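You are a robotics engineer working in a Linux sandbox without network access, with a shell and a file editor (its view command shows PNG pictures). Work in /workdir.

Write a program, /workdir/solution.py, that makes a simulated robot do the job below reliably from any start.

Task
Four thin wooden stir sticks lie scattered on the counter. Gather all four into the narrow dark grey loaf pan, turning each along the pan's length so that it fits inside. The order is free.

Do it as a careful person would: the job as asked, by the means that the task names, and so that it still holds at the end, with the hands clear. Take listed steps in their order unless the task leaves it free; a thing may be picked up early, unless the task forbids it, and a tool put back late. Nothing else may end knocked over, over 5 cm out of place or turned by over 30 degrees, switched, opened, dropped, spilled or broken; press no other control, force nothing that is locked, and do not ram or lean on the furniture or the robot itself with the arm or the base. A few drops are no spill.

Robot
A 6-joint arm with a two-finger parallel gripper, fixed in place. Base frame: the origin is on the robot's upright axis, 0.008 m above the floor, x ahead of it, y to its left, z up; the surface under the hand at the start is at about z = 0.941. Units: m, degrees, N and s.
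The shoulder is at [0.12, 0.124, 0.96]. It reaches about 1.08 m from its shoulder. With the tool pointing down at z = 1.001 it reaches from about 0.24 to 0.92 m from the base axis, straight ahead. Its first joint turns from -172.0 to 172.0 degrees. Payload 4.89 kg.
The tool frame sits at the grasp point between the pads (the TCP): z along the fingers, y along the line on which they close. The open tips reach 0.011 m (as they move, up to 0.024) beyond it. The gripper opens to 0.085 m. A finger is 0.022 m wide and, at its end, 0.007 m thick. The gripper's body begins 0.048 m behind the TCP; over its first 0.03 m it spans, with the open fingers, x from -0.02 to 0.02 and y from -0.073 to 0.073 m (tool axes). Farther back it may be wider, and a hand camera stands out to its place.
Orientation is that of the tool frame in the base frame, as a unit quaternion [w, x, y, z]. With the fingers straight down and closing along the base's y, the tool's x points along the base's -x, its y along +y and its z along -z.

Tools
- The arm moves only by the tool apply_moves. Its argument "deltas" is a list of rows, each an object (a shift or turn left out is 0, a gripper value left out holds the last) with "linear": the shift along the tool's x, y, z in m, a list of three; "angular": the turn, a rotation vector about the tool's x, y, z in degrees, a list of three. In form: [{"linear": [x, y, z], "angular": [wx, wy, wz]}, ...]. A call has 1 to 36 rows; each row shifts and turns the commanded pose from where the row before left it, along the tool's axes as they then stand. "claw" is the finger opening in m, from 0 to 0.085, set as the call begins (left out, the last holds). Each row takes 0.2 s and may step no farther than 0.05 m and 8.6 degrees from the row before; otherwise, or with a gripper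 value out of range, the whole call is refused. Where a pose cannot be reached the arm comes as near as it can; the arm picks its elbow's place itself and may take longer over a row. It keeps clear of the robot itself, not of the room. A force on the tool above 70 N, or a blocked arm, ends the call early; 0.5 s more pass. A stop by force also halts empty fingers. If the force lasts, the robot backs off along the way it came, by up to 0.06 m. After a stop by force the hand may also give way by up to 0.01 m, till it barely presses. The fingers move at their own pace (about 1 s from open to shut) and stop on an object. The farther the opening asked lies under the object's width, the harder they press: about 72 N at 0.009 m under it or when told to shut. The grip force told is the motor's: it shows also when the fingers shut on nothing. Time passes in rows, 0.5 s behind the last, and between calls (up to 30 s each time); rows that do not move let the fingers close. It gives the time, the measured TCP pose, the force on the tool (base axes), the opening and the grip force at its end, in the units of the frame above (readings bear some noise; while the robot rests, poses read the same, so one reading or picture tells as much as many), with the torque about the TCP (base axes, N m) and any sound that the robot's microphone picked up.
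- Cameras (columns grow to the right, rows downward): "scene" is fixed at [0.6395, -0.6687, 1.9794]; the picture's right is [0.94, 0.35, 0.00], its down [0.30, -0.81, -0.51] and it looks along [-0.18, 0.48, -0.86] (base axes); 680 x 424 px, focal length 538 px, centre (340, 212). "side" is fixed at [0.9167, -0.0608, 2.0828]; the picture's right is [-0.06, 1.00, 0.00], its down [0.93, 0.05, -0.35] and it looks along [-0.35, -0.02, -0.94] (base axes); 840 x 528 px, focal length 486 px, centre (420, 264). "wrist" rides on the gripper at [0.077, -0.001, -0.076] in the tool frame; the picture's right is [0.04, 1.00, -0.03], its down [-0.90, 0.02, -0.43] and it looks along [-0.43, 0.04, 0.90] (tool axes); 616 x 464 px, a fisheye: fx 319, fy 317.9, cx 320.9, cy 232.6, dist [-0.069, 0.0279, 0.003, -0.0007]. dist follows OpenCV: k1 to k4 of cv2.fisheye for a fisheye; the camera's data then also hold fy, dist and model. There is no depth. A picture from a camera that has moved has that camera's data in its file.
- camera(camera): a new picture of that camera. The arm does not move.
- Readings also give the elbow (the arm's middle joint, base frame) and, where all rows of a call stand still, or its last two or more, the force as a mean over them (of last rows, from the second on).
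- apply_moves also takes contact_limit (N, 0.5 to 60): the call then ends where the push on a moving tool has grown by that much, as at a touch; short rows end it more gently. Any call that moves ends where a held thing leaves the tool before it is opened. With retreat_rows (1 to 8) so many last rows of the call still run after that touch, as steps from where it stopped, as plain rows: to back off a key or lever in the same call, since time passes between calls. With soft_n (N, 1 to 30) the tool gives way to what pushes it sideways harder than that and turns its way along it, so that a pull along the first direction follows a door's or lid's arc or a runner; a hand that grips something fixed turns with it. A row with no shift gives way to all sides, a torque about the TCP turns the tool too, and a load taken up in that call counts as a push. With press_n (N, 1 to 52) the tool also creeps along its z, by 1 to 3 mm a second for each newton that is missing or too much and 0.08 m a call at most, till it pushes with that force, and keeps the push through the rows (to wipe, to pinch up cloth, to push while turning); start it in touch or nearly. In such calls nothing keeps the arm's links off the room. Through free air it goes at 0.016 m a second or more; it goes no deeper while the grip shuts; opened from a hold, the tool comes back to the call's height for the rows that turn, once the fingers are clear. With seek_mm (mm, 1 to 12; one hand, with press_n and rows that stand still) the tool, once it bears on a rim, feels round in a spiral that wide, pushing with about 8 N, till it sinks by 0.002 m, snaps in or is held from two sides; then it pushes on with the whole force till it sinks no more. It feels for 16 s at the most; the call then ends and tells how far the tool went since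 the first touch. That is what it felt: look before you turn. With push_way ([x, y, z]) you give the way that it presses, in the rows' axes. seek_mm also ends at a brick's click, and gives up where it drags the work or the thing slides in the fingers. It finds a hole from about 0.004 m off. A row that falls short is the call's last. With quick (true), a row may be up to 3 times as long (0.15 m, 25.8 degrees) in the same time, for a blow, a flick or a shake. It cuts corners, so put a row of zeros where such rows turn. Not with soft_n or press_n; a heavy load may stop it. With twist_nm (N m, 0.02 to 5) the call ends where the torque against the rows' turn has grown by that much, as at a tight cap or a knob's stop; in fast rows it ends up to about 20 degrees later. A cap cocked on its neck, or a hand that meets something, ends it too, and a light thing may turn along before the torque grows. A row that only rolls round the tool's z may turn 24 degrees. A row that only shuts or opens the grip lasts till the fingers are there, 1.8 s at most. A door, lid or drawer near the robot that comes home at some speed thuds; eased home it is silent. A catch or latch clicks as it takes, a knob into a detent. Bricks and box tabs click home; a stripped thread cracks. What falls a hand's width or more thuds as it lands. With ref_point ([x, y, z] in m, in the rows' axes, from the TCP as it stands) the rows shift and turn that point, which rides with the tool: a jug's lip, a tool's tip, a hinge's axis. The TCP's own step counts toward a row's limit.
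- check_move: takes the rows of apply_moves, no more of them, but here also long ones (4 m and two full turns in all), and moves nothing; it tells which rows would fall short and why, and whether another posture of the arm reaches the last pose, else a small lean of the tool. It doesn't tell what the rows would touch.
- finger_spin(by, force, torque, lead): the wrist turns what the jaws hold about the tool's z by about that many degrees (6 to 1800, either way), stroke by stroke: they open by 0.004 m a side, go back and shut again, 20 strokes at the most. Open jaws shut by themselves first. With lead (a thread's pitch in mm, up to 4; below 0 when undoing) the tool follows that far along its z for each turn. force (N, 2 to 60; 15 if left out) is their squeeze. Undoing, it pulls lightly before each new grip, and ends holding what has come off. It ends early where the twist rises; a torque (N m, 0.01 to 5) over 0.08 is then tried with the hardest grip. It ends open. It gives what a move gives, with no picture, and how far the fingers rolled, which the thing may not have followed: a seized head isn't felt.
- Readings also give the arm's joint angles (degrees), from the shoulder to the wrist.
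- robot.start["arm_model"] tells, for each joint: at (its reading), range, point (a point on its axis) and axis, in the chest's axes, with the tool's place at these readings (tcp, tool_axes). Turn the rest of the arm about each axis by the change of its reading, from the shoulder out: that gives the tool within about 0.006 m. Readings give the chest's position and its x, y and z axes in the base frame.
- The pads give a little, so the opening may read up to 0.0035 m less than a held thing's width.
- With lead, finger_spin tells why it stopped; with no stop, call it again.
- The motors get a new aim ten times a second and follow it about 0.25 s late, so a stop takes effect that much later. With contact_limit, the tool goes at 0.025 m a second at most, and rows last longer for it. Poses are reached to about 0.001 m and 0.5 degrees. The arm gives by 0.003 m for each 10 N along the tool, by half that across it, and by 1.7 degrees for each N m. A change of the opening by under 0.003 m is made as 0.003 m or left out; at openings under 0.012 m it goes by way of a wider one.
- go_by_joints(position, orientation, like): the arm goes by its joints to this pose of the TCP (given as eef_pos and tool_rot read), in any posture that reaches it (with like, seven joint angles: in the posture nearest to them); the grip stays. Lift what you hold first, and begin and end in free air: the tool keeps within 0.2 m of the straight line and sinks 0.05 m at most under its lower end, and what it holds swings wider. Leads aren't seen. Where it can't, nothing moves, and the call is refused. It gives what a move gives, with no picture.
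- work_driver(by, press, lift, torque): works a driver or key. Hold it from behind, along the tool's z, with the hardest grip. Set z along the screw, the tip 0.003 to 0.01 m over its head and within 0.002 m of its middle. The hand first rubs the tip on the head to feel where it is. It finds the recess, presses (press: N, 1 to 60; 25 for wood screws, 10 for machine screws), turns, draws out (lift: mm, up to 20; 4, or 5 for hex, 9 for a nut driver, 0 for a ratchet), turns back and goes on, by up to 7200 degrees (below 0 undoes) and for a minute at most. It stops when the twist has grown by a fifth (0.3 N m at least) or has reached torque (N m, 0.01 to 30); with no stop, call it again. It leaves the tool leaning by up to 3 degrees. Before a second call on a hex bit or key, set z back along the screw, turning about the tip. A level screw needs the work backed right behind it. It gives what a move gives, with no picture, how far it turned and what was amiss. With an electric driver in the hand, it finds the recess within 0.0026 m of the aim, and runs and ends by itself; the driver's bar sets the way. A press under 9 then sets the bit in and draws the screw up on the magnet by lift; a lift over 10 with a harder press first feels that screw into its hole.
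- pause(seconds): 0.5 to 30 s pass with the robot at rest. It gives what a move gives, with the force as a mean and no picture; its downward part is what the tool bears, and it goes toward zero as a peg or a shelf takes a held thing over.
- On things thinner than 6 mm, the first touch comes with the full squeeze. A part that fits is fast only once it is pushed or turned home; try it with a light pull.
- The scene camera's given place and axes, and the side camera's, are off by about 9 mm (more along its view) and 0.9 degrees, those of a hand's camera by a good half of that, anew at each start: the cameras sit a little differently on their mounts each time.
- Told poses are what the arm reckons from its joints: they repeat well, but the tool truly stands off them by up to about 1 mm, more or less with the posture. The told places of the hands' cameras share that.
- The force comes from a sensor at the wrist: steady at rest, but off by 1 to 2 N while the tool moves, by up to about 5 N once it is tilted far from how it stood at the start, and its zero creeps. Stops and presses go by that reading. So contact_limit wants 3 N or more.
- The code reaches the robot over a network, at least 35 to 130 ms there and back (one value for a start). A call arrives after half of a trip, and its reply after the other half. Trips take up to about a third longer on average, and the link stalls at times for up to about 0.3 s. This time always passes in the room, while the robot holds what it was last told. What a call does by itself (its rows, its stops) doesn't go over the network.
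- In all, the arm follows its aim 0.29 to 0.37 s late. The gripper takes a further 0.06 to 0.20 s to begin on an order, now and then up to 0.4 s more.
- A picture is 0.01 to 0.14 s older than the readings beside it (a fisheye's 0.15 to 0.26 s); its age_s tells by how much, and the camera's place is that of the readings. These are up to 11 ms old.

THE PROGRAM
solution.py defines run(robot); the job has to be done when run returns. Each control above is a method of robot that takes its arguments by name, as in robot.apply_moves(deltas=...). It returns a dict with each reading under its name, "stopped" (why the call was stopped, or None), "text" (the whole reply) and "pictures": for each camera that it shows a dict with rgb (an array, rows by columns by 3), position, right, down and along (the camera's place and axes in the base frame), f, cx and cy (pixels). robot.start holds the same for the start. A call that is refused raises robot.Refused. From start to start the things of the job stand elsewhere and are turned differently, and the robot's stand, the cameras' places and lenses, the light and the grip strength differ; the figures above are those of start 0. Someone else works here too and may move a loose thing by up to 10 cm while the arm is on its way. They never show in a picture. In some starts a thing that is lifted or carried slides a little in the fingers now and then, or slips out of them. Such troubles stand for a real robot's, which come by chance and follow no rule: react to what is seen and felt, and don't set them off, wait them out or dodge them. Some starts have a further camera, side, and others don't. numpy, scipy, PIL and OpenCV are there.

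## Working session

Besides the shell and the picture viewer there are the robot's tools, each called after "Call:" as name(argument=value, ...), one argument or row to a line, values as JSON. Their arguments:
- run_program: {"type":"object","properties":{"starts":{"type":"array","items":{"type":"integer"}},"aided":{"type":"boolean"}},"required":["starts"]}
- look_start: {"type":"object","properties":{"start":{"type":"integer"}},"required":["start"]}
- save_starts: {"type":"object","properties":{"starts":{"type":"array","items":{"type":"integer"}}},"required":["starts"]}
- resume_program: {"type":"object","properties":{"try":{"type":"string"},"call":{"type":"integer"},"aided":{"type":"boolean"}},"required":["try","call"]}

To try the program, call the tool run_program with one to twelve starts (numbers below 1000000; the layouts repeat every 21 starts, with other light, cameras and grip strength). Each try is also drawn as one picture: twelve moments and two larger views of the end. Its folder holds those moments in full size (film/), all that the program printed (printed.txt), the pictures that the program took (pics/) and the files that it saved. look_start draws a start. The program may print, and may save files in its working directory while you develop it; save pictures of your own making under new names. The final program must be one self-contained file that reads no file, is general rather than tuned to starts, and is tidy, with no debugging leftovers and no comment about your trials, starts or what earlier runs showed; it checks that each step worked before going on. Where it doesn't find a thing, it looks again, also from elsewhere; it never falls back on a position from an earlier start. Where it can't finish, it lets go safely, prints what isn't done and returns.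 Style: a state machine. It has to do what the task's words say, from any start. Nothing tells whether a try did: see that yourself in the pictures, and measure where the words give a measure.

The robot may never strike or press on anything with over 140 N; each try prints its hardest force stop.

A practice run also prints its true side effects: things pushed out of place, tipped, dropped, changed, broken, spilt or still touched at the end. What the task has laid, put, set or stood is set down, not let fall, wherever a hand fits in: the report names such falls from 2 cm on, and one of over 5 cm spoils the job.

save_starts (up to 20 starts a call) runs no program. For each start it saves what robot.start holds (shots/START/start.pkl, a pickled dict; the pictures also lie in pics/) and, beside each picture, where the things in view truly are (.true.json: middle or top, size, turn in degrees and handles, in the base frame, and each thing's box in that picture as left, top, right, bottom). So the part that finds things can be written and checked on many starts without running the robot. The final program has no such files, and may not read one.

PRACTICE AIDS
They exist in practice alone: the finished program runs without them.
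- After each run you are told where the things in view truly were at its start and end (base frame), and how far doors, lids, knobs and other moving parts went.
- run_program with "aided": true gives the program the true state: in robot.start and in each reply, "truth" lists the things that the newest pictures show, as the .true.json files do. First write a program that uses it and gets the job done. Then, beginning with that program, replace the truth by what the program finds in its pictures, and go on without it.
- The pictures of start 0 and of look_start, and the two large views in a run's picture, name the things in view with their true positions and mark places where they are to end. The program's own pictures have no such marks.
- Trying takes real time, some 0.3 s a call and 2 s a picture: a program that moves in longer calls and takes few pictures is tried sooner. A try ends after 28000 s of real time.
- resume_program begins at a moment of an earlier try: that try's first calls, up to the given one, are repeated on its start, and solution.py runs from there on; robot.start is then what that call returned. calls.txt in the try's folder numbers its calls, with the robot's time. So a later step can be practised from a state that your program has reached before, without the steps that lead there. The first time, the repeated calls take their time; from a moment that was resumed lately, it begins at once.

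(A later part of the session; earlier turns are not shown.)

```bash
cd /workdir/dev && cat p4_*.py p5_*.py p6_*.py
```

```text
# ---------------------------------------------------------------- the sticks

@dataclass
class Stick:
    ends: np.ndarray            # two points
    free: np.ndarray            # per end: whether it shows, rather than running out of sight

    @property
    def middle(self):
        return self.ends.mean(0)

    @property
    def direction(self):
        return unit(self.ends[1] - self.ends[0])

    @property
    def length(self):
        return norm(self.ends[1] - self.ends[0])

    @property
    def whole(self):
        return self.free.all() and STICK_LENGTHS[0] < self.length < STICK_LENGTHS[1]

    def along(self, points):
        return (points - self.middle) @ self.direction

    def beside(self, points):
        return (points - self.middle) @ np.cross(UP, self.direction)

    def distance(self, points):
        return np.hypot(np.maximum(abs(self.along(points)) - self.length / 2, 0), self.beside(points))

    def overlaps(self, other, tolerance=0.008):
        """Whether both could be stretches of one and the same stick."""
        longer, shorter = (self, other) if self.length > other.length else (other, self)
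        return (abs(longer.beside(shorter.ends)).max() < tolerance
                and abs(longer.along(shorter.middle)) < (longer.length + shorter.length) / 2)

    def completed(self, length, viewpoint):
        """The stick at its true length, which is made up at the end that is less sure."""
        doubtful = ~self.free
        if self.free.all() and abs(length - self.length) > 0.006:
            doubtful[norm(self.ends - viewpoint).argmax()] = True
        share = doubtful / doubtful.sum() if doubtful.any() else np.full(2, 0.5)
        return Stick(self.ends + np.outer((length - self.length) * share * (-1, 1), self.direction), self.free)


def follow_line(view, guess, counter):
    """One refinement of a thin wooden line near a guess. Returns it, as far as the view shows it,
    and the share of it that has the counter on both sides."""
    along, across = np.arange(-250, 251) / 1000, np.arange(-16, 17) / 1000
    left = np.cross(UP, guess.direction)
    colour, valid = view.sample(guess.middle + along[:, None, None] * guess.direction + across[:, None] * left)
    colour = ndimage.gaussian_filter(colour, (1.5, 1, 0))
    centre, flanks = colour[:, 16], colour[:, [8, 24]]
    valid = valid[:, [10, 22]].all(1)
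    wood = woodiness(colour)
    ridge = wood[:, 8:-8] - np.maximum(wood[:, :-16], wood[:, 16:])
    excess = wood[:, 14:19].max(1) - woodiness(flanks).min(1)

    known = valid & (abs(along) < guess.length / 2)
    if known.sum() < 30 or np.median(ridge[known].max(1)) < 0.08:
        return None, 0.0
    contrast = np.median(excess[known])
    tint = hue(centre) - np.median(hue(centre)[known], 0)
    present = valid & (excess > contrast / 2) & (tint[:, 0] < 0.2) & (tint[:, 1] > -0.25)
    runs = ndimage.label(ndimage.binary_closing(ndimage.binary_opening(present, iterations=3), iterations=4))[0]
    body = np.flatnonzero((runs > 0) & (runs == np.bincount(runs[known], runs[known] > 0).argmax()))
    if len(body) < 40:
        return None, 0.0

    weights = np.clip(ridge[body] - 0.3 * contrast, 1e-6, None)
    line = np.polyfit(along[body], weights @ across[8:-8] / weights.sum(1), 1, w=np.sqrt(weights.sum(1)))
    span = along[body[[0, -1]]]
    ends = guess.middle + np.outer(span, guess.direction) + np.outer(np.polyval(line, span), left)
    beyond = np.clip([body[0] - np.arange(3, 9), body[-1] + np.arange(3, 9)], 0, len(along) - 1)
    continues = abs(centre[beyond, None] - flanks[body[[6, -7]], None]).max(-1).min(-1) < 0.25
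    free = ((valid & counter.resembles(centre))[beyond] & continues).mean(1) > 0.6
    on_counter = counter.resembles(flanks).all(1) & (np.ptp(flanks, axis=1).max(1) < 0.3)
    return Stick(ends, free), on_counter[body].mean()


def trace_stick(view, stick, counter, amid_counter=0.35):
    """The stretch of stick that a view shows close to an expected one, if at least that share of
    it lies amid the counter."""
    for _ in range(3):
        stick, share = follow_line(view, stick, counter)
        if stick is None:
            return None
    return stick if share >= amid_counter and counter.carries(stick.ends, 0.03).any() else None


def sticks_in_view(view, counter, pan):
    """All stretches of stick that one view shows on the counter, outside the pan."""
    grid = Grid(view.position, min(2 * (view.position[2] - counter.z), 0.6), 0.002)
    z = counter.z + STICK_TOP
    points = grid.points(z)
    colour, valid = view.sample(points)
    thin = cv2.morphologyEx(blur(woodiness(colour), 0.8), cv2.MORPH_TOPHAT, disc(4)) > 0.1
    mask = (thin & shrink(valid, 2) & (blur(counter.resembles(colour), 4) > 0.4)
            & counter.carries(points, 0.01) & (pan.outside(view.cast(points, pan.rim_z)) > 0))
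    lines = cv2.HoughLinesP(mask.astype(np.uint8), 1, DEG, 20, minLineLength=25, maxLineGap=3)
    found = []
    for line in [] if lines is None else lines.reshape(-1, 2, 2):
        guess = Stick(grid.place(*line.T, z), np.zeros(2, bool))
        if not any(guess.overlaps(stick) for stick in found):
            stick = trace_stick(view, guess, counter)
            if stick and not any(stick.overlaps(other) for other in found):
                found.append(stick)
    # Two sticks in a row look like a long one.
    return [stick for stick in found if 0.06 < stick.length < STICK_LENGTHS[1] * (1.7 if stick.free.all() else 1)]


def find_sticks(views, counter, pan):
    """The sticks on which at least two views agree, the best attested first."""
    groups = []
    sightings = [stick for view in views for stick in sticks_in_view(view, counter, pan)]
    for stick in sorted(sightings, key=lambda stick: -stick.length):
        for group in groups:
            if group[0].overlaps(stick, 0.006):
                group.append(stick)
                break
        else:
            groups.append([stick])
    sticks = []
    for group in sorted(groups, key=len, reverse=True):
        whole = [stick for stick in group if stick.whole]
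        if len(group) >= 2 and group[0].length > 0.1:
            sticks.append(whole[len(whole) // 2] if whole else group[0])
    return sticks


def held_reach(view, expected):
    """How far the held stick reaches ahead of the fingers; as expected, if its end doesn't show."""
    tcp, axes, opening = view.tool
    cell = 0.0005
    ahead, across = np.arange(0.02, expected + 0.03, cell), np.arange(-24, 25) * cell
    top = tcp + (TIP - 0.003) * axes[:, 2]
    colour, valid = view.sample(top + ahead[:, None, None] * axes[:, 0] + across[:, None] * axes[:, 1])
    lengthwise, sideways = (valid * norm(ndimage.gaussian_filter(colour, (1.5, 1, 0), order))
                            for order in ((1, 0, 0), (0, 1, 0)))
    half = round(opening / 2 / cell)
    flanked = np.sqrt(np.roll(sideways, half, 1) * np.roll(sideways, -half, 1))
    middle = 14 + np.median(flanked[ahead < expected - 0.005, 14:-14], 0).argmax()
    steps = lengthwise[:, middle] * (ahead > max(expected - 0.025, 0.03))
    edges = np.flatnonzero((steps > 0.03) & (steps == ndimage.maximum_filter1d(steps, 9)))
    if len(edges) and np.median(flanked[edges[0] - 12:edges[0] - 2, middle - 2:middle + 3].max(1)) > 0.025:
        return ahead[edges[0]]
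    return expected


def wood_in_pan(view, pan):
    """From a view straight into the pan: the area of wood in it, and where wood crosses its rim."""
    grid = Grid(pan.centre, 0.6 * pan.length, 0.001)
    points = grid.points(pan.rim_z)
    colour, valid = view.sample(points)
    depth = -pan.outside(points)
    inside = opened(valid & (depth > 0.0035), 8)
    woodier, lighter = (cv2.morphologyEx(np.where(inside, blur(image, 1), np.float32(9)), cv2.MORPH_TOPHAT, disc(13))
                        for image in (woodiness(colour), colour[..., 0]))
    wood = opened(inside & (woodier > 0.2) & (woodier + lighter > 0.5), 1)
    return wood.sum() * grid.cell ** 2, points[wood & (depth < 0.007)]


def stick_on_rim(view, crossings):
    """A short stretch of the stick that runs over the rim at one of these points."""
    directions = heading(np.arange(0, 180, 2) * DEG)
    along, across = np.linspace(-0.035, 0.035, 21), np.array([-0.008, -0.0015, 0.0015, 0.008])
    pattern = (along[:, None, None] * directions[:, None, None]
               + across[:, None] * np.cross(UP, directions)[:, None, None])
    colour, _ = view.sample(crossings[:, None] + pattern.reshape(-1, 3))
    wood = woodiness(colour).reshape(len(crossings), *pattern.shape[:3])
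    ridge = np.clip(wood[..., 1:3].min(-1) - wood[..., ::3].max(-1), 0, 0.5).mean(-1)
    place, direction = np.unravel_index(ridge.argmax(), ridge.shape)
    return Stick(crossings[place] + np.outer(along[[0, -1]], directions[direction]), np.zeros(2, bool))


# ---------------------------------------------------------------- free space

class Space:
    """How high things stand on the counter. A place is free if some view looks through it onto
    the bare counter; the pan, which may move, is known by its shape instead."""

    LEVELS = np.arange(0, 0.33, 0.01)

    def __init__(self, counter, pan):
        self.counter = counter
        self.grid = grid = counter.grid
        points = grid.points(counter.z)
        free = np.zeros((len(self.LEVELS), grid.size, grid.size), bool)
        for view, bare in zip(counter.views, counter.bare_in_view):
            colour, valid = view.sample(points)
            dark = valid & (counter.darkness(colour) > 0) & grid.hull(view.cast(pan.corners(), counter.z))
            empty = closed(bare | ndimage.binary_fill_holes(dark), 4).astype(np.uint8)
            foot = grid.index(view.position)
            for layer, height in zip(free, self.LEVELS):
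                scale = 1 - height / (view.position[2] - counter.z)
                if scale > 0.1:
                    shrinking = np.column_stack([scale * np.eye(2), (1 - scale) * foot])
                    layer |= cv2.warpAffine(empty, shrinking, empty.shape, flags=cv2.INTER_NEAREST) > 0
        standing = opened(~free[1] & counter.carries(points, 0.012) & (pan.outside(points) > 0.01), 2)
        self.heights = np.zeros(standing.shape)
        for layer, height in zip(free[1:], self.LEVELS[1:]):
            standing = opened(grow(standing, 1 if height < 0.045 else 0) & ~layer, 1)
            self.heights[standing] = height + 0.005
        self.room = np.array([depth_within(self.heights <= h, grid) for h in (*self.LEVELS, np.inf)])

    def clearance(self, points, pan=None):
        """Level distance from points to anything that reaches up to their height."""
        level = np.clip((points[..., 2] - self.counter.z) / 0.01, 0, len(self.LEVELS)).astype(int)
        room = self.room[(level, *self.grid.cells(points))]
        if pan is None:
            return room
        return np.where(points[..., 2] < pan.rim_z + 0.005, np.minimum(room, pan.outside(points)), room)


# ---------------------------------------------------------------- the arm
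# A pose is x, y, z of the fingertips and the yaw of the hand's camera side. The fingers point
# down, and lean outward only as far as the arm's reach demands.

def arm_bearing(points):
    """Direction of the arm's plane when the hand is at these points."""
    offset = points[..., :2] - SHOULDER[:2]
    return bearing(offset) - np.arcsin(WRIST_SIDE / np.maximum(norm(offset), 0.2))


def pose_at(points, z, yaw):
    neutral = arm_bearing(points) + np.pi
    return np.stack(np.broadcast_arrays(points[..., 0], points[..., 1], z, neutral + wrap(yaw - neutral)), -1)


def raised(poses, z):
    poses = np.array(poses)
    poses[..., 2] = z
    return poses


def twist(poses):
    return poses[..., 3] - arm_bearing(poses) - np.pi


def wrist(poses, lean=0.0):
    """How far the forearm's end is out from the shoulder, and above it."""
    offset = poses[..., :3] - SHOULDER
    out = (offset * heading(arm_bearing(poses))).sum(-1)
    return (out - WRIST_UP * np.sin(lean) - WRIST_BACK * np.cos(lean),
            offset[..., 2] + WRIST_UP * np.cos(lean) - WRIST_BACK * np.sin(lean))


def lean(poses):
    leans = np.arange(0, 50, 0.25) * DEG
    too_far = np.hypot(*wrist(poses[..., None, :], leans[:-1])) > FULL_STRETCH
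    return leans[too_far.sum(-1)]


def tool_turns(poses):
    across = heading(arm_bearing(poses) - np.pi / 2)
    return (Rotation.from_rotvec(lean(poses)[:, None] * across) * Rotation.from_rotvec(poses[:, 3:] * UP)
            * Rotation.from_rotvec([np.pi, 0, 0]))


def body(poses):
    """Hand and arm as upright cylinders: the middles of their undersides, and their radii."""
    tip, yaw = poses[..., None, :3], poses[..., None, 3]
    hand = tip + HAND[:, :1] * heading(yaw) + HAND[:, 1:2] * heading(yaw + np.pi / 2) + HAND[:, 2:3] * UP
    out, up = wrist(poses)
    span = np.clip(np.hypot(out, up), 0.1, FULL_STRETCH)
    slope = np.arctan2(up, out) + np.arccos((span ** 2 + UPPER_ARM ** 2 - FOREARM ** 2) / (2 * span * UPPER_ARM))
    ahead = heading(arm_bearing(poses))
    aside = WRIST_SIDE * np.cross(UP, ahead)
    elbow = UPPER_ARM * (np.cos(slope)[..., None] * ahead + np.sin(slope)[..., None] * UP)
    end = out[..., None] * ahead + up[..., None] * UP
    links = ([share * elbow + aside for share in (0.6, 0.8, 1)] + list(np.linspace(elbow, end, 5))
             + [end + aside, end + aside + WRIST_BACK * ahead])
    arm = SHOULDER + np.stack(links, -2) - 0.065 * UP
    return np.concatenate([hand, arm], -2), np.r_[HAND[:, 3], [0.055] * len(links)]


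class Arm:
    """Moves the robot from pose to pose and keeps its latest readings."""

    def __init__(self, robot):
        self.robot = robot
        self.reading = robot.start
        self.camera_fix = np.zeros(6)

    @property
    def turn(self):
        return Rotation.from_quat(np.roll(self.reading["tool_rot"], -1))

    @property
    def pose(self):
        ahead, _, down = self.turn.as_matrix().T
        level = ahead + ahead[2] * (down - UP) / (1 - down[2])
        tip = self.reading["eef_pos"] + TIP * down
        return pose_at(tip, tip[2], bearing(level))

    @property
    def has_lost(self):
        return "left the tool" in (self.reading["stopped"] or "")

    @property
    def holding(self):
        return not self.has_lost and self.reading["grasp_force"] > 2 and 0.002 < self.reading["gripper_width"] < 0.009

    def send(self, rows, **options):
        self.reading = self.robot.apply_moves(deltas=rows, **options)
        return not self.reading["stopped"]

    def go(self, *poses, step=0.04, **options):
        """Go straight from pose to pose. Returns whether nothing stopped the arm."""
        places, turns = [np.array(self.reading["eef_pos"])], [self.turn]
        for start, goal in itertools.pairwise((self.pose, *poses)):
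            way = np.linspace(start, goal, 400)
            turn = tool_turns(way)
            place = way[:, :3] - TIP * turn.apply(UP)
            effort = np.cumsum(np.maximum(norm(np.diff(place, axis=0)) / step,
                                          (turn[:-1].inv() * turn[1:]).magnitude() / (7 * DEG)))
            marks = np.linspace(0, effort[-1], int(effort[-1]) + 2)[1:]
            for index in np.searchsorted(effort, marks, side="right"):
                places.append(place[index])
                turns.append(turn[index])
        rows = [{"linear": turns[i].inv().apply(places[i + 1] - places[i]).tolist(),
                 "angular": (turns[i].inv() * turns[i + 1]).as_rotvec(degrees=True).tolist()}
                for i in range(len(places) - 1)]
        rows += [{"linear": [0, 0, 0]}] * 2
        return all(self.send(rows[i:i + 36], **options) for i in range(0, len(rows), 36))

    def sink(self, goal, step, expected_z):
        """Go over a pose and down toward it. Returns whether the hand met something. The force
        reading wavers, so a stop above the expected height counts only if it repeats."""
        before = self.pose
        while not self.go(raised(goal, before[2]), goal, step=step, contact_limit=TOUCH_FORCE):
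            if self.has_lost or self.pose[2] < expected_z or norm((self.pose - before) * (1, 1, 1, 0.1)) < 0.002:
                return True
            before = self.pose
        return False

    def fingers(self, opening, press=0.0):
        """Set the opening while the hand advances along the fingers by `press`."""
        self.send([{"linear": [0, 0, press]}], claw=float(opening))

    def look(self):
        picture = self.robot.camera(camera="wrist")["pictures"]["wrist"]
        tool = (np.array(self.reading["eef_pos"]), self.turn.as_matrix(), self.reading["gripper_width"])
        return View(picture, self.camera_fix, tool)
```

```bash
cd /workdir/dev && cat p7_*.py; cat dbg.py
```

```text
# ---------------------------------------------------------------- planning

def squeeze(gaps, margin):
    """Cost of gaps: 0 from the margin on, 1 at a touch and 4 at most."""
    return np.clip(1 - gaps / margin, 0, 2) ** 2


@dataclass
class Grasp:
    pose: np.ndarray
    reach: float                # of the stick, ahead of the fingers
    cost: float


@dataclass
class Planner:
    """Chooses grasps and ways by what they cost in nearness to things, reach and risk."""
    space: Space
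    pan: Pan
    stick_length: float
    failed_grasps: list

    @property
    def slant(self):
        """Angle to the pan's length at which a stick goes down to its floor, within reason."""
        return np.clip(np.arccos(min(0.97 * PAN_FLOOR * self.pan.length / self.stick_length, 1)), 5 * DEG, 15 * DEG)

    def centred(self, reach):
        """Whether a hand that holds a stick like this fits into the pan with it."""
        return abs(reach - self.stick_length / 2) < min(0.047, 0.0095 / np.sin(self.slant))

    def crowding(self, poses):
        middles, radii = body(poses)
        near_things = squeeze(self.space.clearance(middles, self.pan) - radii, 0.025).sum(-1)
        on_pan = ((self.pan.outside(middles) < radii) & (middles[..., 2] < self.pan.rim_z)).any(-1)
        near_base = squeeze(norm(poses[..., :2] - SHOULDER[:2]) - 0.25, 0.03)
        return near_things + 3 * on_pan + near_base + 100 * (abs(twist(poses)) > MAX_TWIST)

    def shadow(self, poses, reach):
        """Points on the counter under a held stick."""
        ahead = reach - np.linspace(0, self.stick_length, 7)[:, None]
        return raised(poses[..., None, :3], self.space.counter.z) + ahead * heading(poses[..., None, 3])

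    def grasp(self, stick, others):
        """The best grasp of a stick: near its middle if possible, else near an end to slide it."""
        offsets, sides = (a.ravel() for a in np.meshgrid(np.linspace(-0.42, 0.42, 35) * stick.length, (-1, 1)))
        ahead = sides[:, None] * stick.direction
        points = stick.middle + offsets[:, None] * ahead
        poses = pose_at(points, self.space.counter.z, bearing(ahead))
        reaches = stick.length / 2 - offsets
        costs = (self.crowding(poses) + 3 * lean(poses) / DEG + 2.5 * ~self.centred(reaches)
                 + 20 * ~self.space.counter.carries(points, 0.01) + ((offsets - 0.01) / 0.1) ** 2
                 + (twist(poses) / 12) ** 2 + 5 * sum(other.distance(points) < 0.026 for other in others)
                 + sum(norm(poses - failed) < 0.02 for failed in self.failed_grasps))
        best = costs.argmin()
        return Grasp(poses[best], reaches[best], costs[best])

    def rake(self, stick, others):
        """How best to draw a stick sideways, with the fingertips behind it or else on it, to where
        it can be gripped. Returns that as a grasp, and the pose to draw it to."""
        behind, along, side, flip = (a.reshape(-1, 1) for a in np.meshgrid(
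            (0.019, 0, -0.006), np.linspace(-0.06, 0.06, 7), (-1, 1), (0, np.pi)))
        left = np.cross(UP, stick.direction)
        poses = pose_at(stick.middle + along * stick.direction - behind * side * left,
                        self.space.counter.z, bearing(left) + flip.ravel())
        goals = poses + RAKE_WAY * side * np.r_[left, 0]
        to_right, to_left = (self.grasp(Stick(stick.ends + s * RAKE_WAY * left, stick.free), others).cost
                             for s in (-1, 1))
        costs = (np.where(side > 0, to_left, to_right) + 10 * abs(along)).ravel()
        costs += (self.crowding(poses) + self.crowding(goals) + (behind.ravel() <= 0) * (0.5 + lean(poses) / DEG)
                  + sum(norm(poses - failed) < 0.01 for failed in self.failed_grasps))
        best = costs.argmin()
        return Grasp(poses[best], 0, costs[best]), goals[best]

    def slide(self, pose, reach, others):
        """Where to slide a gripped stick so that nothing overhangs it and its middle can be gripped."""
        shifts = np.concatenate([[np.zeros(3)]] + [length * heading(np.arange(0, 360, 15) * DEG)
                                                   for length in np.arange(0.01, 0.125, 0.01)])
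        goals = pose + np.pad(shifts, ((0, 0), (0, 1)))
        ways = np.linspace(pose, goals, 6, axis=1)
        points = self.shadow(ways, reach)
        hemmed = squeeze(self.space.clearance(points, self.pan), 0.02).sum(-1) + self.crowding(ways)
        costs = (hemmed.max(-1) + hemmed[:, -1] + 12 * norm(shifts) + 3 * lean(goals) / DEG
                 + sum(other.distance(points).min((1, 2)) < 0.015 for other in others)
                 + 20 * ~self.space.counter.carries(points[:, -1, 3], 0.04))
        if not self.centred(reach):
            middles = points[:, -1, 3] + 0.01 * heading(arm_bearing(goals))
            regrips = pose_at(middles[:, None], pose[2], pose[3] + np.array([0, np.pi]))
            costs += 2 * (self.crowding(regrips) + 3 * lean(regrips) / DEG).min(-1)
        return goals[costs.argmin()]

    def hemming(self, poses, reach):
        """Cost of nearness to things for the arm and the stick that it holds."""
        points = raised(self.shadow(poses, reach), poses[..., None, 2] - 0.01)
        return self.crowding(poses) + squeeze(self.space.clearance(points, self.pan), 0.025).sum(-1)

    def over_pan(self, reach, yaw):
        """The pose that holds a stick's middle over the pan's."""
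        point = self.pan.centre + (self.stick_length / 2 - reach) * heading(yaw)
        return pose_at(point, self.pan.rim_z + OVER_RIM, yaw)

    def entry(self, start, reach, number):
        """The pose in which a stick arrives over the pan, and the yaw at which it then goes down.
        It arrives crosswise where there is room, so that the rim catches it if it slips. Inside,
        the sticks slant to the left and to the right in turn."""
        slant = self.slant * (-1) ** number
        ends = self.over_pan(reach, self.pan.angle + slant + np.array([0, np.pi]))
        turns = np.array([-55, -35, 0, 35, 55]) * DEG
        arrivals = ends[:, None] + np.outer(turns - slant, (0, 0, 0, 1))
        costs = (3 * self.hemming(np.linspace(arrivals, ends[:, None], 9), reach).max(0)
                 + self.inside(ends)[:, None] + np.cos(turns) ** 2
                 + 0.05 * abs(arrivals[..., 3] - start[3]))
        end, turn = np.unravel_index(costs.argmin(), costs.shape)
        return arrivals[end, turn], ends[end, 3]

    def carry(self, start, goal, reach):
        """Poses that take a held stick to a goal: low, and over bare counter where possible."""
        middle = (start + goal) / 2
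        stops = np.vstack([Grid(middle, 0.22, 0.04).points(0).reshape(-1, 3), start[:3]])
        turnings = list(itertools.combinations_with_replacement((start[3], middle[3], goal[3]), 2))
        routes = np.array([[start, [*stop, before], [*stop, after], goal]
                           for stop in stops for before, after in turnings])
        ways = np.linspace(routes[:, :-1], routes[:, 1:], 14, axis=2)
        legs = np.diff(routes, axis=1)
        lengths = np.hypot(norm(legs[..., :2]), 0.2 * legs[..., 3])
        points = self.shadow(ways, reach)
        middles = points[..., 3, :]
        exposed = ((self.space.clearance(points) < 0.02).mean(-1) + 4 * ~self.space.counter.carries(middles, 0.03)
                   + (self.pan.outside(middles) < 0.06) * 2 * np.cos(ways[..., 3] - self.pan.angle) ** 2)
        options = []
        for z in np.linspace(goal[2], self.space.counter.z + TRAVEL_HEIGHT, 5):
            hemmed = self.hemming(raised(ways, z), reach)
            costs = (lengths * (1 + 3 * exposed + 5 * hemmed).mean(-1)).sum(-1) + 2 * hemmed.max((1, 2)) + 12 * z
            options.append((costs.min(), [*raised(routes[costs.argmin()], z), goal]))
        return min(options, key=lambda option: option[0])[1]

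    def free_place(self, start, others):
        """A pose nearby in which a stick can be laid on the counter, wherever it is held."""
        places = Grid(start, 0.32, 0.02).points(0).reshape(-1, 1, 3)
        poses = pose_at(places, self.space.counter.z, np.arange(0, 360, 15) * DEG).reshape(-1, 4)
        points = np.concatenate([self.shadow(poses, reach) for reach in (0, self.stick_length)], -2)
        costs = (self.crowding(poses) + lean(poses) / DEG + norm((poses - start) * (1, 1, 0, 0.1))
                 + (squeeze(self.space.clearance(points, self.pan), 0.05)
                    + ~self.space.counter.carries(points, 0.01)).sum(-1)
                 + sum(other.distance(points).min(-1) < 0.035 for other in others))
        return poses[costs.argmin()]

    def inside(self, poses):
        """Cost of going down from these poses to the pan's floor."""
        poses = raised(poses, self.space.counter.z)
        middles, radii = body(poses)
        return 4 * squeeze(self.space.clearance(middles) - radii, 0.025).sum(-1) + lean(poses) / DEG

    def lowest_clear(self, start, goal, z):
        """The lowest height from z on at which the empty hand passes freely between two poses."""
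        top = self.space.counter.z + TRAVEL_HEIGHT
        way = np.linspace(start, goal, 40)
        return next((h for h in np.arange(z, top, 0.03) if self.crowding(raised(way, h - 0.04)).max() < 0.05), top)




# ======== development wrapper (not part of the final file)
import pickle as _pk, time as _tm, traceback as _tb, functools as _ft
np.set_printoptions(suppress=True, precision=4, linewidth=250)
_run = run
def run(robot):
    LOG = open('log.txt', 'w'); data = []; S = {'state': 'start', 'seq': []}
    def log(*a): LOG.write(' '.join(map(str, a)) + '\n'); LOG.flush()
    send, look = Arm.send, Arm.look
    def send2(self, rows, **o):
        ok = send(self, rows, **o); r = self.reading
        log('   t%.1f n%d' % (r['time'], len(rows)), o, self.pose, 'F', r['ft_force'], 'w', r['gripper_width'], r['grasp_force'], 'j7', r['joint angles'][-1], (r['stopped'] or '')[-60:], [l for l in r['text'].split('\n') if 'heard' in l or 'short' in l])
        return ok
    def look2(self):
        v = look(self); log('   pic', len(data))
        data.append(dict(tag=S['state'], pic=v.data, tool=v.tool, fix=v.fix.copy(), z=S['job'].counter and S['job'].counter.z, pan=S['job'].plan and vars(S['job'].plan.pan).copy()))
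        return v
    Arm.send, Arm.look = send2, look2
    def wrap_state(f):
        @_ft.wraps(f)
        def g(self):
            S['state'] = f.__name__; S['job'] = self; S['seq'].append(f.__name__); log(f.__name__.upper()); t = _tm.process_time()
            if 'HOOK' in globals(): HOOK(self, f.__name__, log)
            n = f(self)
            log('   -> cpu %.1f' % (_tm.process_time() - t), 'z', self.counter and round(self.counter.z, 4), *(('pan', self.plan.pan.centre, round(self.plan.pan.angle / DEG, 1), round(self.plan.pan.length, 4), 'L', round(self.plan.stick_length, 4)) if self.plan else ()), 'wait', len(self.waiting), 'placed', self.placed,
                *(('stick', self.stick.middle, self.stick.free, 'grasp', self.grasp.pose, 'reach %.4f cost %.2f' % (self.grasp.reach, self.grasp.cost)) if self.grasp and self.stick else ()), 'wood %.0f' % (getattr(self,'wood_seen',0) * 1e6))
            return n
        return g
    import inspect as _in, re as _re
    for name in STATES:
        if hasattr(Job, name): setattr(Job, name, wrap_state(getattr(Job, name)))
    try: _run(robot)
    except Exception: print(_tb.format_exc()[-900:])
    finally:
        j = S.get('job')
        seq = ' '.join(S['seq']).replace('find_counter survey choose feel_counter', 'INIT').replace('choose approach descend grip slide carry aim lower release inspect', 'OK').replace('choose approach descend grip slide', 'PICK').replace('carry inspect search_stick', 'lost')
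        print(seq)
        _pk.dump(dict(views=data, heights=j.plan and j.plan.space.heights.astype(np.float16), counter=j.counter and dict(z=j.counter.z, colour=j.counter.colour, edge_distance=j.counter.edge_distance)), open('data.pkl', 'wb'))
STATES = 'find_counter survey feel_counter choose approach descend grip slide carry aim lower release inspect search_stick search_pan rake fetch set_aside put_back'.split()
```

```bash
cd /workdir/dev && cat p8_*.py
```

```text
# ---------------------------------------------------------------- the state machine

class GiveUp(Exception):
    """The job can't be finished."""


class Job:
    """Each state is a method that returns the next state, or None when the job is done."""

    def __init__(self, robot):
        self.arm = Arm(robot)
        self.visits = collections.Counter()
        self.counter = self.plan = None
        self.waiting = []               # sticks on the counter, apart from the one in work
        self.stick = self.grasp = None  # the one in work
        self.pickup = self.yaw_in_pan = None
        self.pan_shows_badly = self.may_have_fallen_in = False
        self.wood_seen = 0.0            # area in the pan at the last look
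        self.placed = 0

    def work(self):
        state = self.find_counter
        while state:
            name = state.__name__
            self.visits[name] += 1
            if self.visits[name] > MAX_VISITS[name]:
                raise GiveUp(f"no progress in the step '{name}'")
            state = state()

    # Getting to know the place

    def find_counter(self):
        z = self.arm.pose[2] + 0.09
        self.move(raised(self.arm.pose, z))
        for direction in np.array([0, -40, 40]) * DEG:
            row = SHOULDER + 0.45 * heading(direction) + np.outer((0.08, 0, -0.08), heading(direction + np.pi / 2))
            views = self.tour(pose_at(row, z, direction + np.pi))
            level, spots = calibrate(views, counter_level(views), 0.02)
            if len(spots) >= MIN_SPOTS:
                self.counter = Counter(level, views, spots)
                return self.survey
        raise GiveUp("no counter in sight")

    def survey(self):
        z = self.counter.z + TRAVEL_HEIGHT
        self.move(raised(self.arm.pose, z), claw=0.085)
        stops = []
        for radius, twisted in SURVEYS[1 - self.visits["survey"] % 2]:
            ring = SHOULDER + radius * heading(np.arange(-3, 4) * 0.26 / radius)
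            ring = ring[self.counter.carries(ring, -0.1 if self.plan else -0.05 - 0.05 * self.visits["survey"])]
            stops += list(pose_at(ring, z, arm_bearing(ring) + np.pi + twisted))
        views = self.tour(stops) + ([] if self.plan else self.counter.views)
        return self.choose if self.take_stock(views, self.counter.z) else self.survey

    def feel_counter(self):
        """Touch the counter beside a stick, and read the survey again with that true height."""
        self.travel(raised(self.grasp.pose, self.counter.z + LOOK_HEIGHT))
        if not self.touch_down(0.025):
            raise GiveUp("the counter is not where it seems to be")
        z = self.arm.pose[2]
        self.move(raised(self.arm.pose, z + LOOK_HEIGHT))
        return self.choose if self.take_stock(self.counter.views, z) else self.survey

    # Taking a stick

    def choose(self):
        if self.placed >= STICK_COUNT:
            return None
        if not self.waiting:
            return self.survey
        grasps = [self.plan.grasp(stick, [other for other in self.waiting if other is not stick])
                  for stick in self.waiting]
        easiest = np.argmin([grasp.cost - 3 * (stick is self.stick) for stick, grasp in zip(self.waiting, grasps)])
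        self.stick, self.grasp = self.waiting.pop(easiest), grasps[easiest]
        return self.approach if self.visits["feel_counter"] else self.feel_counter

    def approach(self):
        self.travel(raised(self.grasp.pose, self.counter.z + LOOK_HEIGHT))
        view = self.arm.look()
        stick = trace_stick(view, self.stick, self.counter, amid_counter=0.1)
        if stick is None:
            return self.search_stick
        stick, planned = stick.completed(self.plan.stick_length, view.position), self.grasp.pose
        self.stick, self.grasp = stick, self.plan.grasp(stick, self.waiting)
        if self.grasp.cost > 3 + self.plan.rake(stick, self.waiting)[0].cost:
            return self.rake
        return self.descend if norm(self.grasp.pose - planned) < 0.04 else self.approach

    def rake(self):
        """The stick lies too far out or too close to something: draw it to a better place."""
        self.grasp, goal = self.plan.rake(self.stick, self.waiting)
        self.plan.failed_grasps.append(self.grasp.pose)     # in case it has to be done again
        self.travel(raised(self.grasp.pose, self.counter.z + LOOK_HEIGHT))
        if not self.touch_down(0.007):
            return self.inspect
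        start = self.arm.pose
        self.arm.send([{"linear": [0, 0, 0.0007]}])
        self.arm.go(raised(goal, start[2] - 0.0007 - 0.011 * lean(start)), step=0.005, contact_limit=15)
        return self.search_stick

    def descend(self):
        if not self.touch_down(0.006):
            self.plan.failed_grasps.append(self.grasp.pose)
            return self.inspect
        return self.grip

    def grip(self):
        if self.pinch():
            return self.slide
        self.plan.failed_grasps.append(self.grasp.pose)
        return self.approach

    def slide(self):
        """Draw the stick clear of its neighbours; if it is held by an end, leave it there."""
        start = self.arm.pose
        goal = self.plan.slide(start, self.grasp.reach, self.waiting)
        for pose in (start, goal):
            if not self.bring(raised(pose, start[2] + 0.003), step=0.01):
                return self.search_stick
        if self.plan.centred(self.grasp.reach):
            return self.carry
        self.arm.fingers(STRADDLE, press=0.002)
        self.waiting.append(self.stick)
        return self.choose

    # Putting it into the pan

    def carry(self):
        self.pickup = self.arm.pose
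        arrival, self.yaw_in_pan = self.plan.entry(self.pickup, self.grasp.reach, self.placed)
        route = self.plan.carry(self.pickup, arrival, self.grasp.reach)
        return self.aim if self.bring(*route, step=0.03) else self.inspect

    def aim(self):
        view = self.arm.look()
        if not self.see_pan(view):
            return self.put_back
        self.grasp.reach = held_reach(view, self.grasp.reach)
        return self.lower

    def lower(self):
        """Turn the stick along the pan and go down until it bears on something."""
        bottom = raised(self.plan.over_pan(self.grasp.reach, self.yaw_in_pan), self.counter.z + 0.003)
        self.arm.sink(bottom, 0.004, bottom[2] + 0.016)
        if not self.arm.holding:
            return self.inspect
        return self.release if self.arm.pose[2] < self.plan.pan.rim_z - 0.008 else self.put_back

    def put_back(self):
        """The pan isn't where it was: free the hand before looking for it."""
        self.lay_down(self.pickup, self.plan.pan.rim_z + OVER_RIM)
        return self.search_pan

    def release(self):
        self.arm.fingers(0.015, press=-0.001)
        self.move(raised(self.arm.pose, self.plan.pan.rim_z + 0.03), step=0.015)
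        self.stick = None
        self.placed += 1
        return self.inspect

    def inspect(self):
        """Look straight into the pan: what was put there has to show, and none of it on the rim."""
        view = self.look_down(self.plan.pan.centre)
        if not self.see_pan(view):
            return self.search_pan
        wood, crossings = wood_in_pan(view, self.plan.pan)
        if len(crossings) > 3:
            self.stick = stick_on_rim(view, crossings)
            return self.fetch
        noticeable = 0.25 * STICK_SLENDERNESS * self.plan.stick_length ** 2
        if wood < noticeable:
            self.placed = 0
        self.may_have_fallen_in = self.stick is not None and wood > self.wood_seen + noticeable
        self.wood_seen = wood
        return self.search_stick if self.stick else self.choose

    # Taking a stick off the rim

    def fetch(self):
        view = self.look_down(self.stick.middle)
        _, crossings = wood_in_pan(view, self.plan.pan)
        crossings = crossings[norm(crossings - self.stick.middle) < 0.02]
        if not len(crossings):
            return self.inspect
        self.stick = stick_on_rim(view, crossings)
        poses = pose_at(self.stick.middle, self.plan.pan.rim_z, bearing(self.stick.direction) + np.array([0, np.pi]))
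        costs = self.plan.crowding(poses) + lean(poses) / DEG + 0.1 * abs(twist(poses))
        self.grasp = Grasp(poses[costs.argmin()], self.plan.stick_length / 2, costs.min())
        return self.set_aside if self.touch_down(0.006) and self.pinch() else self.inspect

    def set_aside(self):
        """Lay the stick on the counter, to take it by its middle from there. It may hang steeply."""
        self.placed = max(0, min(self.placed, STICK_COUNT - 1 - len(self.waiting)))
        self.lay_down(self.plan.free_place(self.arm.pose, self.waiting), self.plan.pan.rim_z + 0.085)
        return self.inspect

    # Looking for what is missing

    def search_stick(self):
        place = self.stick.middle
        found = [stick.completed(self.plan.stick_length, place)
                 for stick in find_sticks(self.look_around(place), self.counter, self.plan.pan)]
        new = [stick for stick in found if not any(stick.overlaps(other) for other in self.waiting)]
        if self.may_have_fallen_in and not new:
            print("A stick has slipped out of the fingers into the pan.")
            self.placed += 1
        self.may_have_fallen_in = False
        self.waiting += new
        self.stick = min(new, key=lambda stick: norm(stick.middle - place), default=None)
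        return self.choose

    def search_pan(self):
        pan = find_pan(self.look_around(self.plan.pan.centre), self.counter, self.plan.pan.length)
        if pan is None:
            return self.search_pan
        self.pan_shows_badly = norm(pan.centre - self.plan.pan.centre) < 0.006
        self.plan.pan = pan
        return self.inspect

    # Steps that several states share

    def move(self, *poses, **options):
        if not self.arm.go(*poses, **options):
            raise GiveUp(f"the arm was stopped: {self.arm.reading['stopped']}")

    def bring(self, *poses, **options):
        """Move with a stick in the hand. Returns whether it is still there."""
        self.arm.go(*poses, **options)
        self.stick = Stick(self.plan.shadow(self.arm.pose, self.grasp.reach)[[0, -1]], self.stick.free)
        return self.arm.holding

    def lay_down(self, place, z):
        """Carry the stick at a height of z to a place on the counter, and let go of it there."""
        route = self.plan.carry(self.arm.pose, raised(place, z), self.grasp.reach)
        if self.bring(*route, step=0.02):
            self.arm.sink(raised(place, self.counter.z), 0.005, self.counter.z + 0.005)
            self.arm.fingers(STRADDLE, press=-0.002)

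    def travel(self, goal):
        """Take the empty hand up, across and down to a pose."""
        start = self.arm.pose
        z = self.plan.lowest_clear(start, goal, goal[2])
        if start[2] < z - 0.003:
            self.move(raised(start, z), step=0.025)
        self.move(raised(goal, z), goal, claw=OPEN)

    def tour(self, poses):
        """Take a picture at each pose, the nearest first."""
        poses, views = list(poses), []
        while poses:
            self.move(poses.pop(np.argmin(norm((poses - self.arm.pose) * (1, 1, 1, 0.3)))))
            views.append(self.arm.look())
        return views

    def look_around(self, place):
        """Three pictures from high around a place, from other sides each time."""
        z = self.counter.z + TRAVEL_HEIGHT
        self.move(raised(self.arm.pose, z), step=0.025)
        points = place + 0.08 * heading(self.visits.total() + np.array([0, 120, 240]) * DEG)
        outward = (points - SHOULDER) * (1, 1, 0)
        points = SHOULDER + unit(outward) * np.clip(norm(outward), 0.34, 0.76)[:, None]
        return self.tour(pose_at(points, z, arm_bearing(points) + np.pi))

    def look_down(self, place):
        yaw = self.arm.pose[3]
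        self.travel(pose_at(place - (CAMERA_AHEAD - 0.015) * heading(yaw), self.counter.z + 0.22, yaw))
        return self.arm.look()

    def see_pan(self, view):
        """Whether the pan is in its place. A close view that misses it counts no more once a
        search has proved such views wrong."""
        pan = follow_pan(view, self.plan.pan)
        self.plan.pan = pan or self.plan.pan
        return pan is not None or self.pan_shows_badly

    def touch_down(self, doubt):
        """Lower the fingers around the stick. Returns whether they met its support in due place."""
        pose = self.grasp.pose
        self.move(raised(pose, self.arm.pose[2]), raised(pose, self.plan.pan.rim_z + OVER_RIM), step=0.02,
                  claw=STRADDLE)
        top, bottom = raised(pose, pose[2] + doubt), raised(pose, pose[2] - doubt)
        return not self.arm.sink(top, 0.005, bottom[2]) and self.arm.sink(bottom, 0.001, bottom[2] + 0.007)

    def pinch(self):
        """Close the fingers while they bear on the support, or they would ride over the stick.
        Returns whether they hold it, be it flat or on edge."""
        width = STICK_SLENDERNESS * self.plan.stick_length
        self.arm.fingers(width + 0.0035, press=0.001)
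        for lying_width in (width, width / 2):
            self.arm.fingers(lying_width - 0.0015)
            if self.arm.holding:
                return True
        self.arm.fingers(STRADDLE, press=-0.003)
        return False

    def take_stock(self, views, z):
        """Find counter, pan, sticks and free space in a survey. Returns whether that worked."""
        z, spots = calibrate(views, z, 1e-4 if self.visits["feel_counter"] else 0.02)
        if len(spots) < MIN_SPOTS:
            return False
        counter = Counter(z, views, spots)
        pan = find_pan(views, counter)
        sticks = find_sticks(views, counter, pan)[:STICK_COUNT] if pan else []
        lengths = [self.plan.stick_length] if self.visits["grip"] else [s.length for s in sticks if s.whole]
        if not (sticks and lengths):
            return False
        self.counter = counter
        self.plan = Planner(Space(counter, pan), pan, np.median(lengths), [])
        self.waiting = [stick.completed(self.plan.stick_length, SHOULDER) for stick in sticks]
        return True

    def withdraw(self):
        """Set a held stick down on whatever is under it, and lift the hand clear."""
        if self.counter is None:
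            return
        if self.arm.holding:
            self.arm.sink(raised(self.arm.pose, self.counter.z), 0.004, self.counter.z)
            self.arm.fingers(0.015, press=-0.001)
        self.arm.go(raised(self.arm.pose, self.counter.z + TRAVEL_HEIGHT), step=0.005, contact_limit=15)


def run(robot):
    job = Job(robot)
    try:
        job.work()
        print("All four sticks lie in the pan.")
    except (GiveUp, robot.Refused) as reason:
        print(f"Not done: only {job.placed} of the {STICK_COUNT} sticks were laid into the pan ({reason}).")
        job.withdraw()
```

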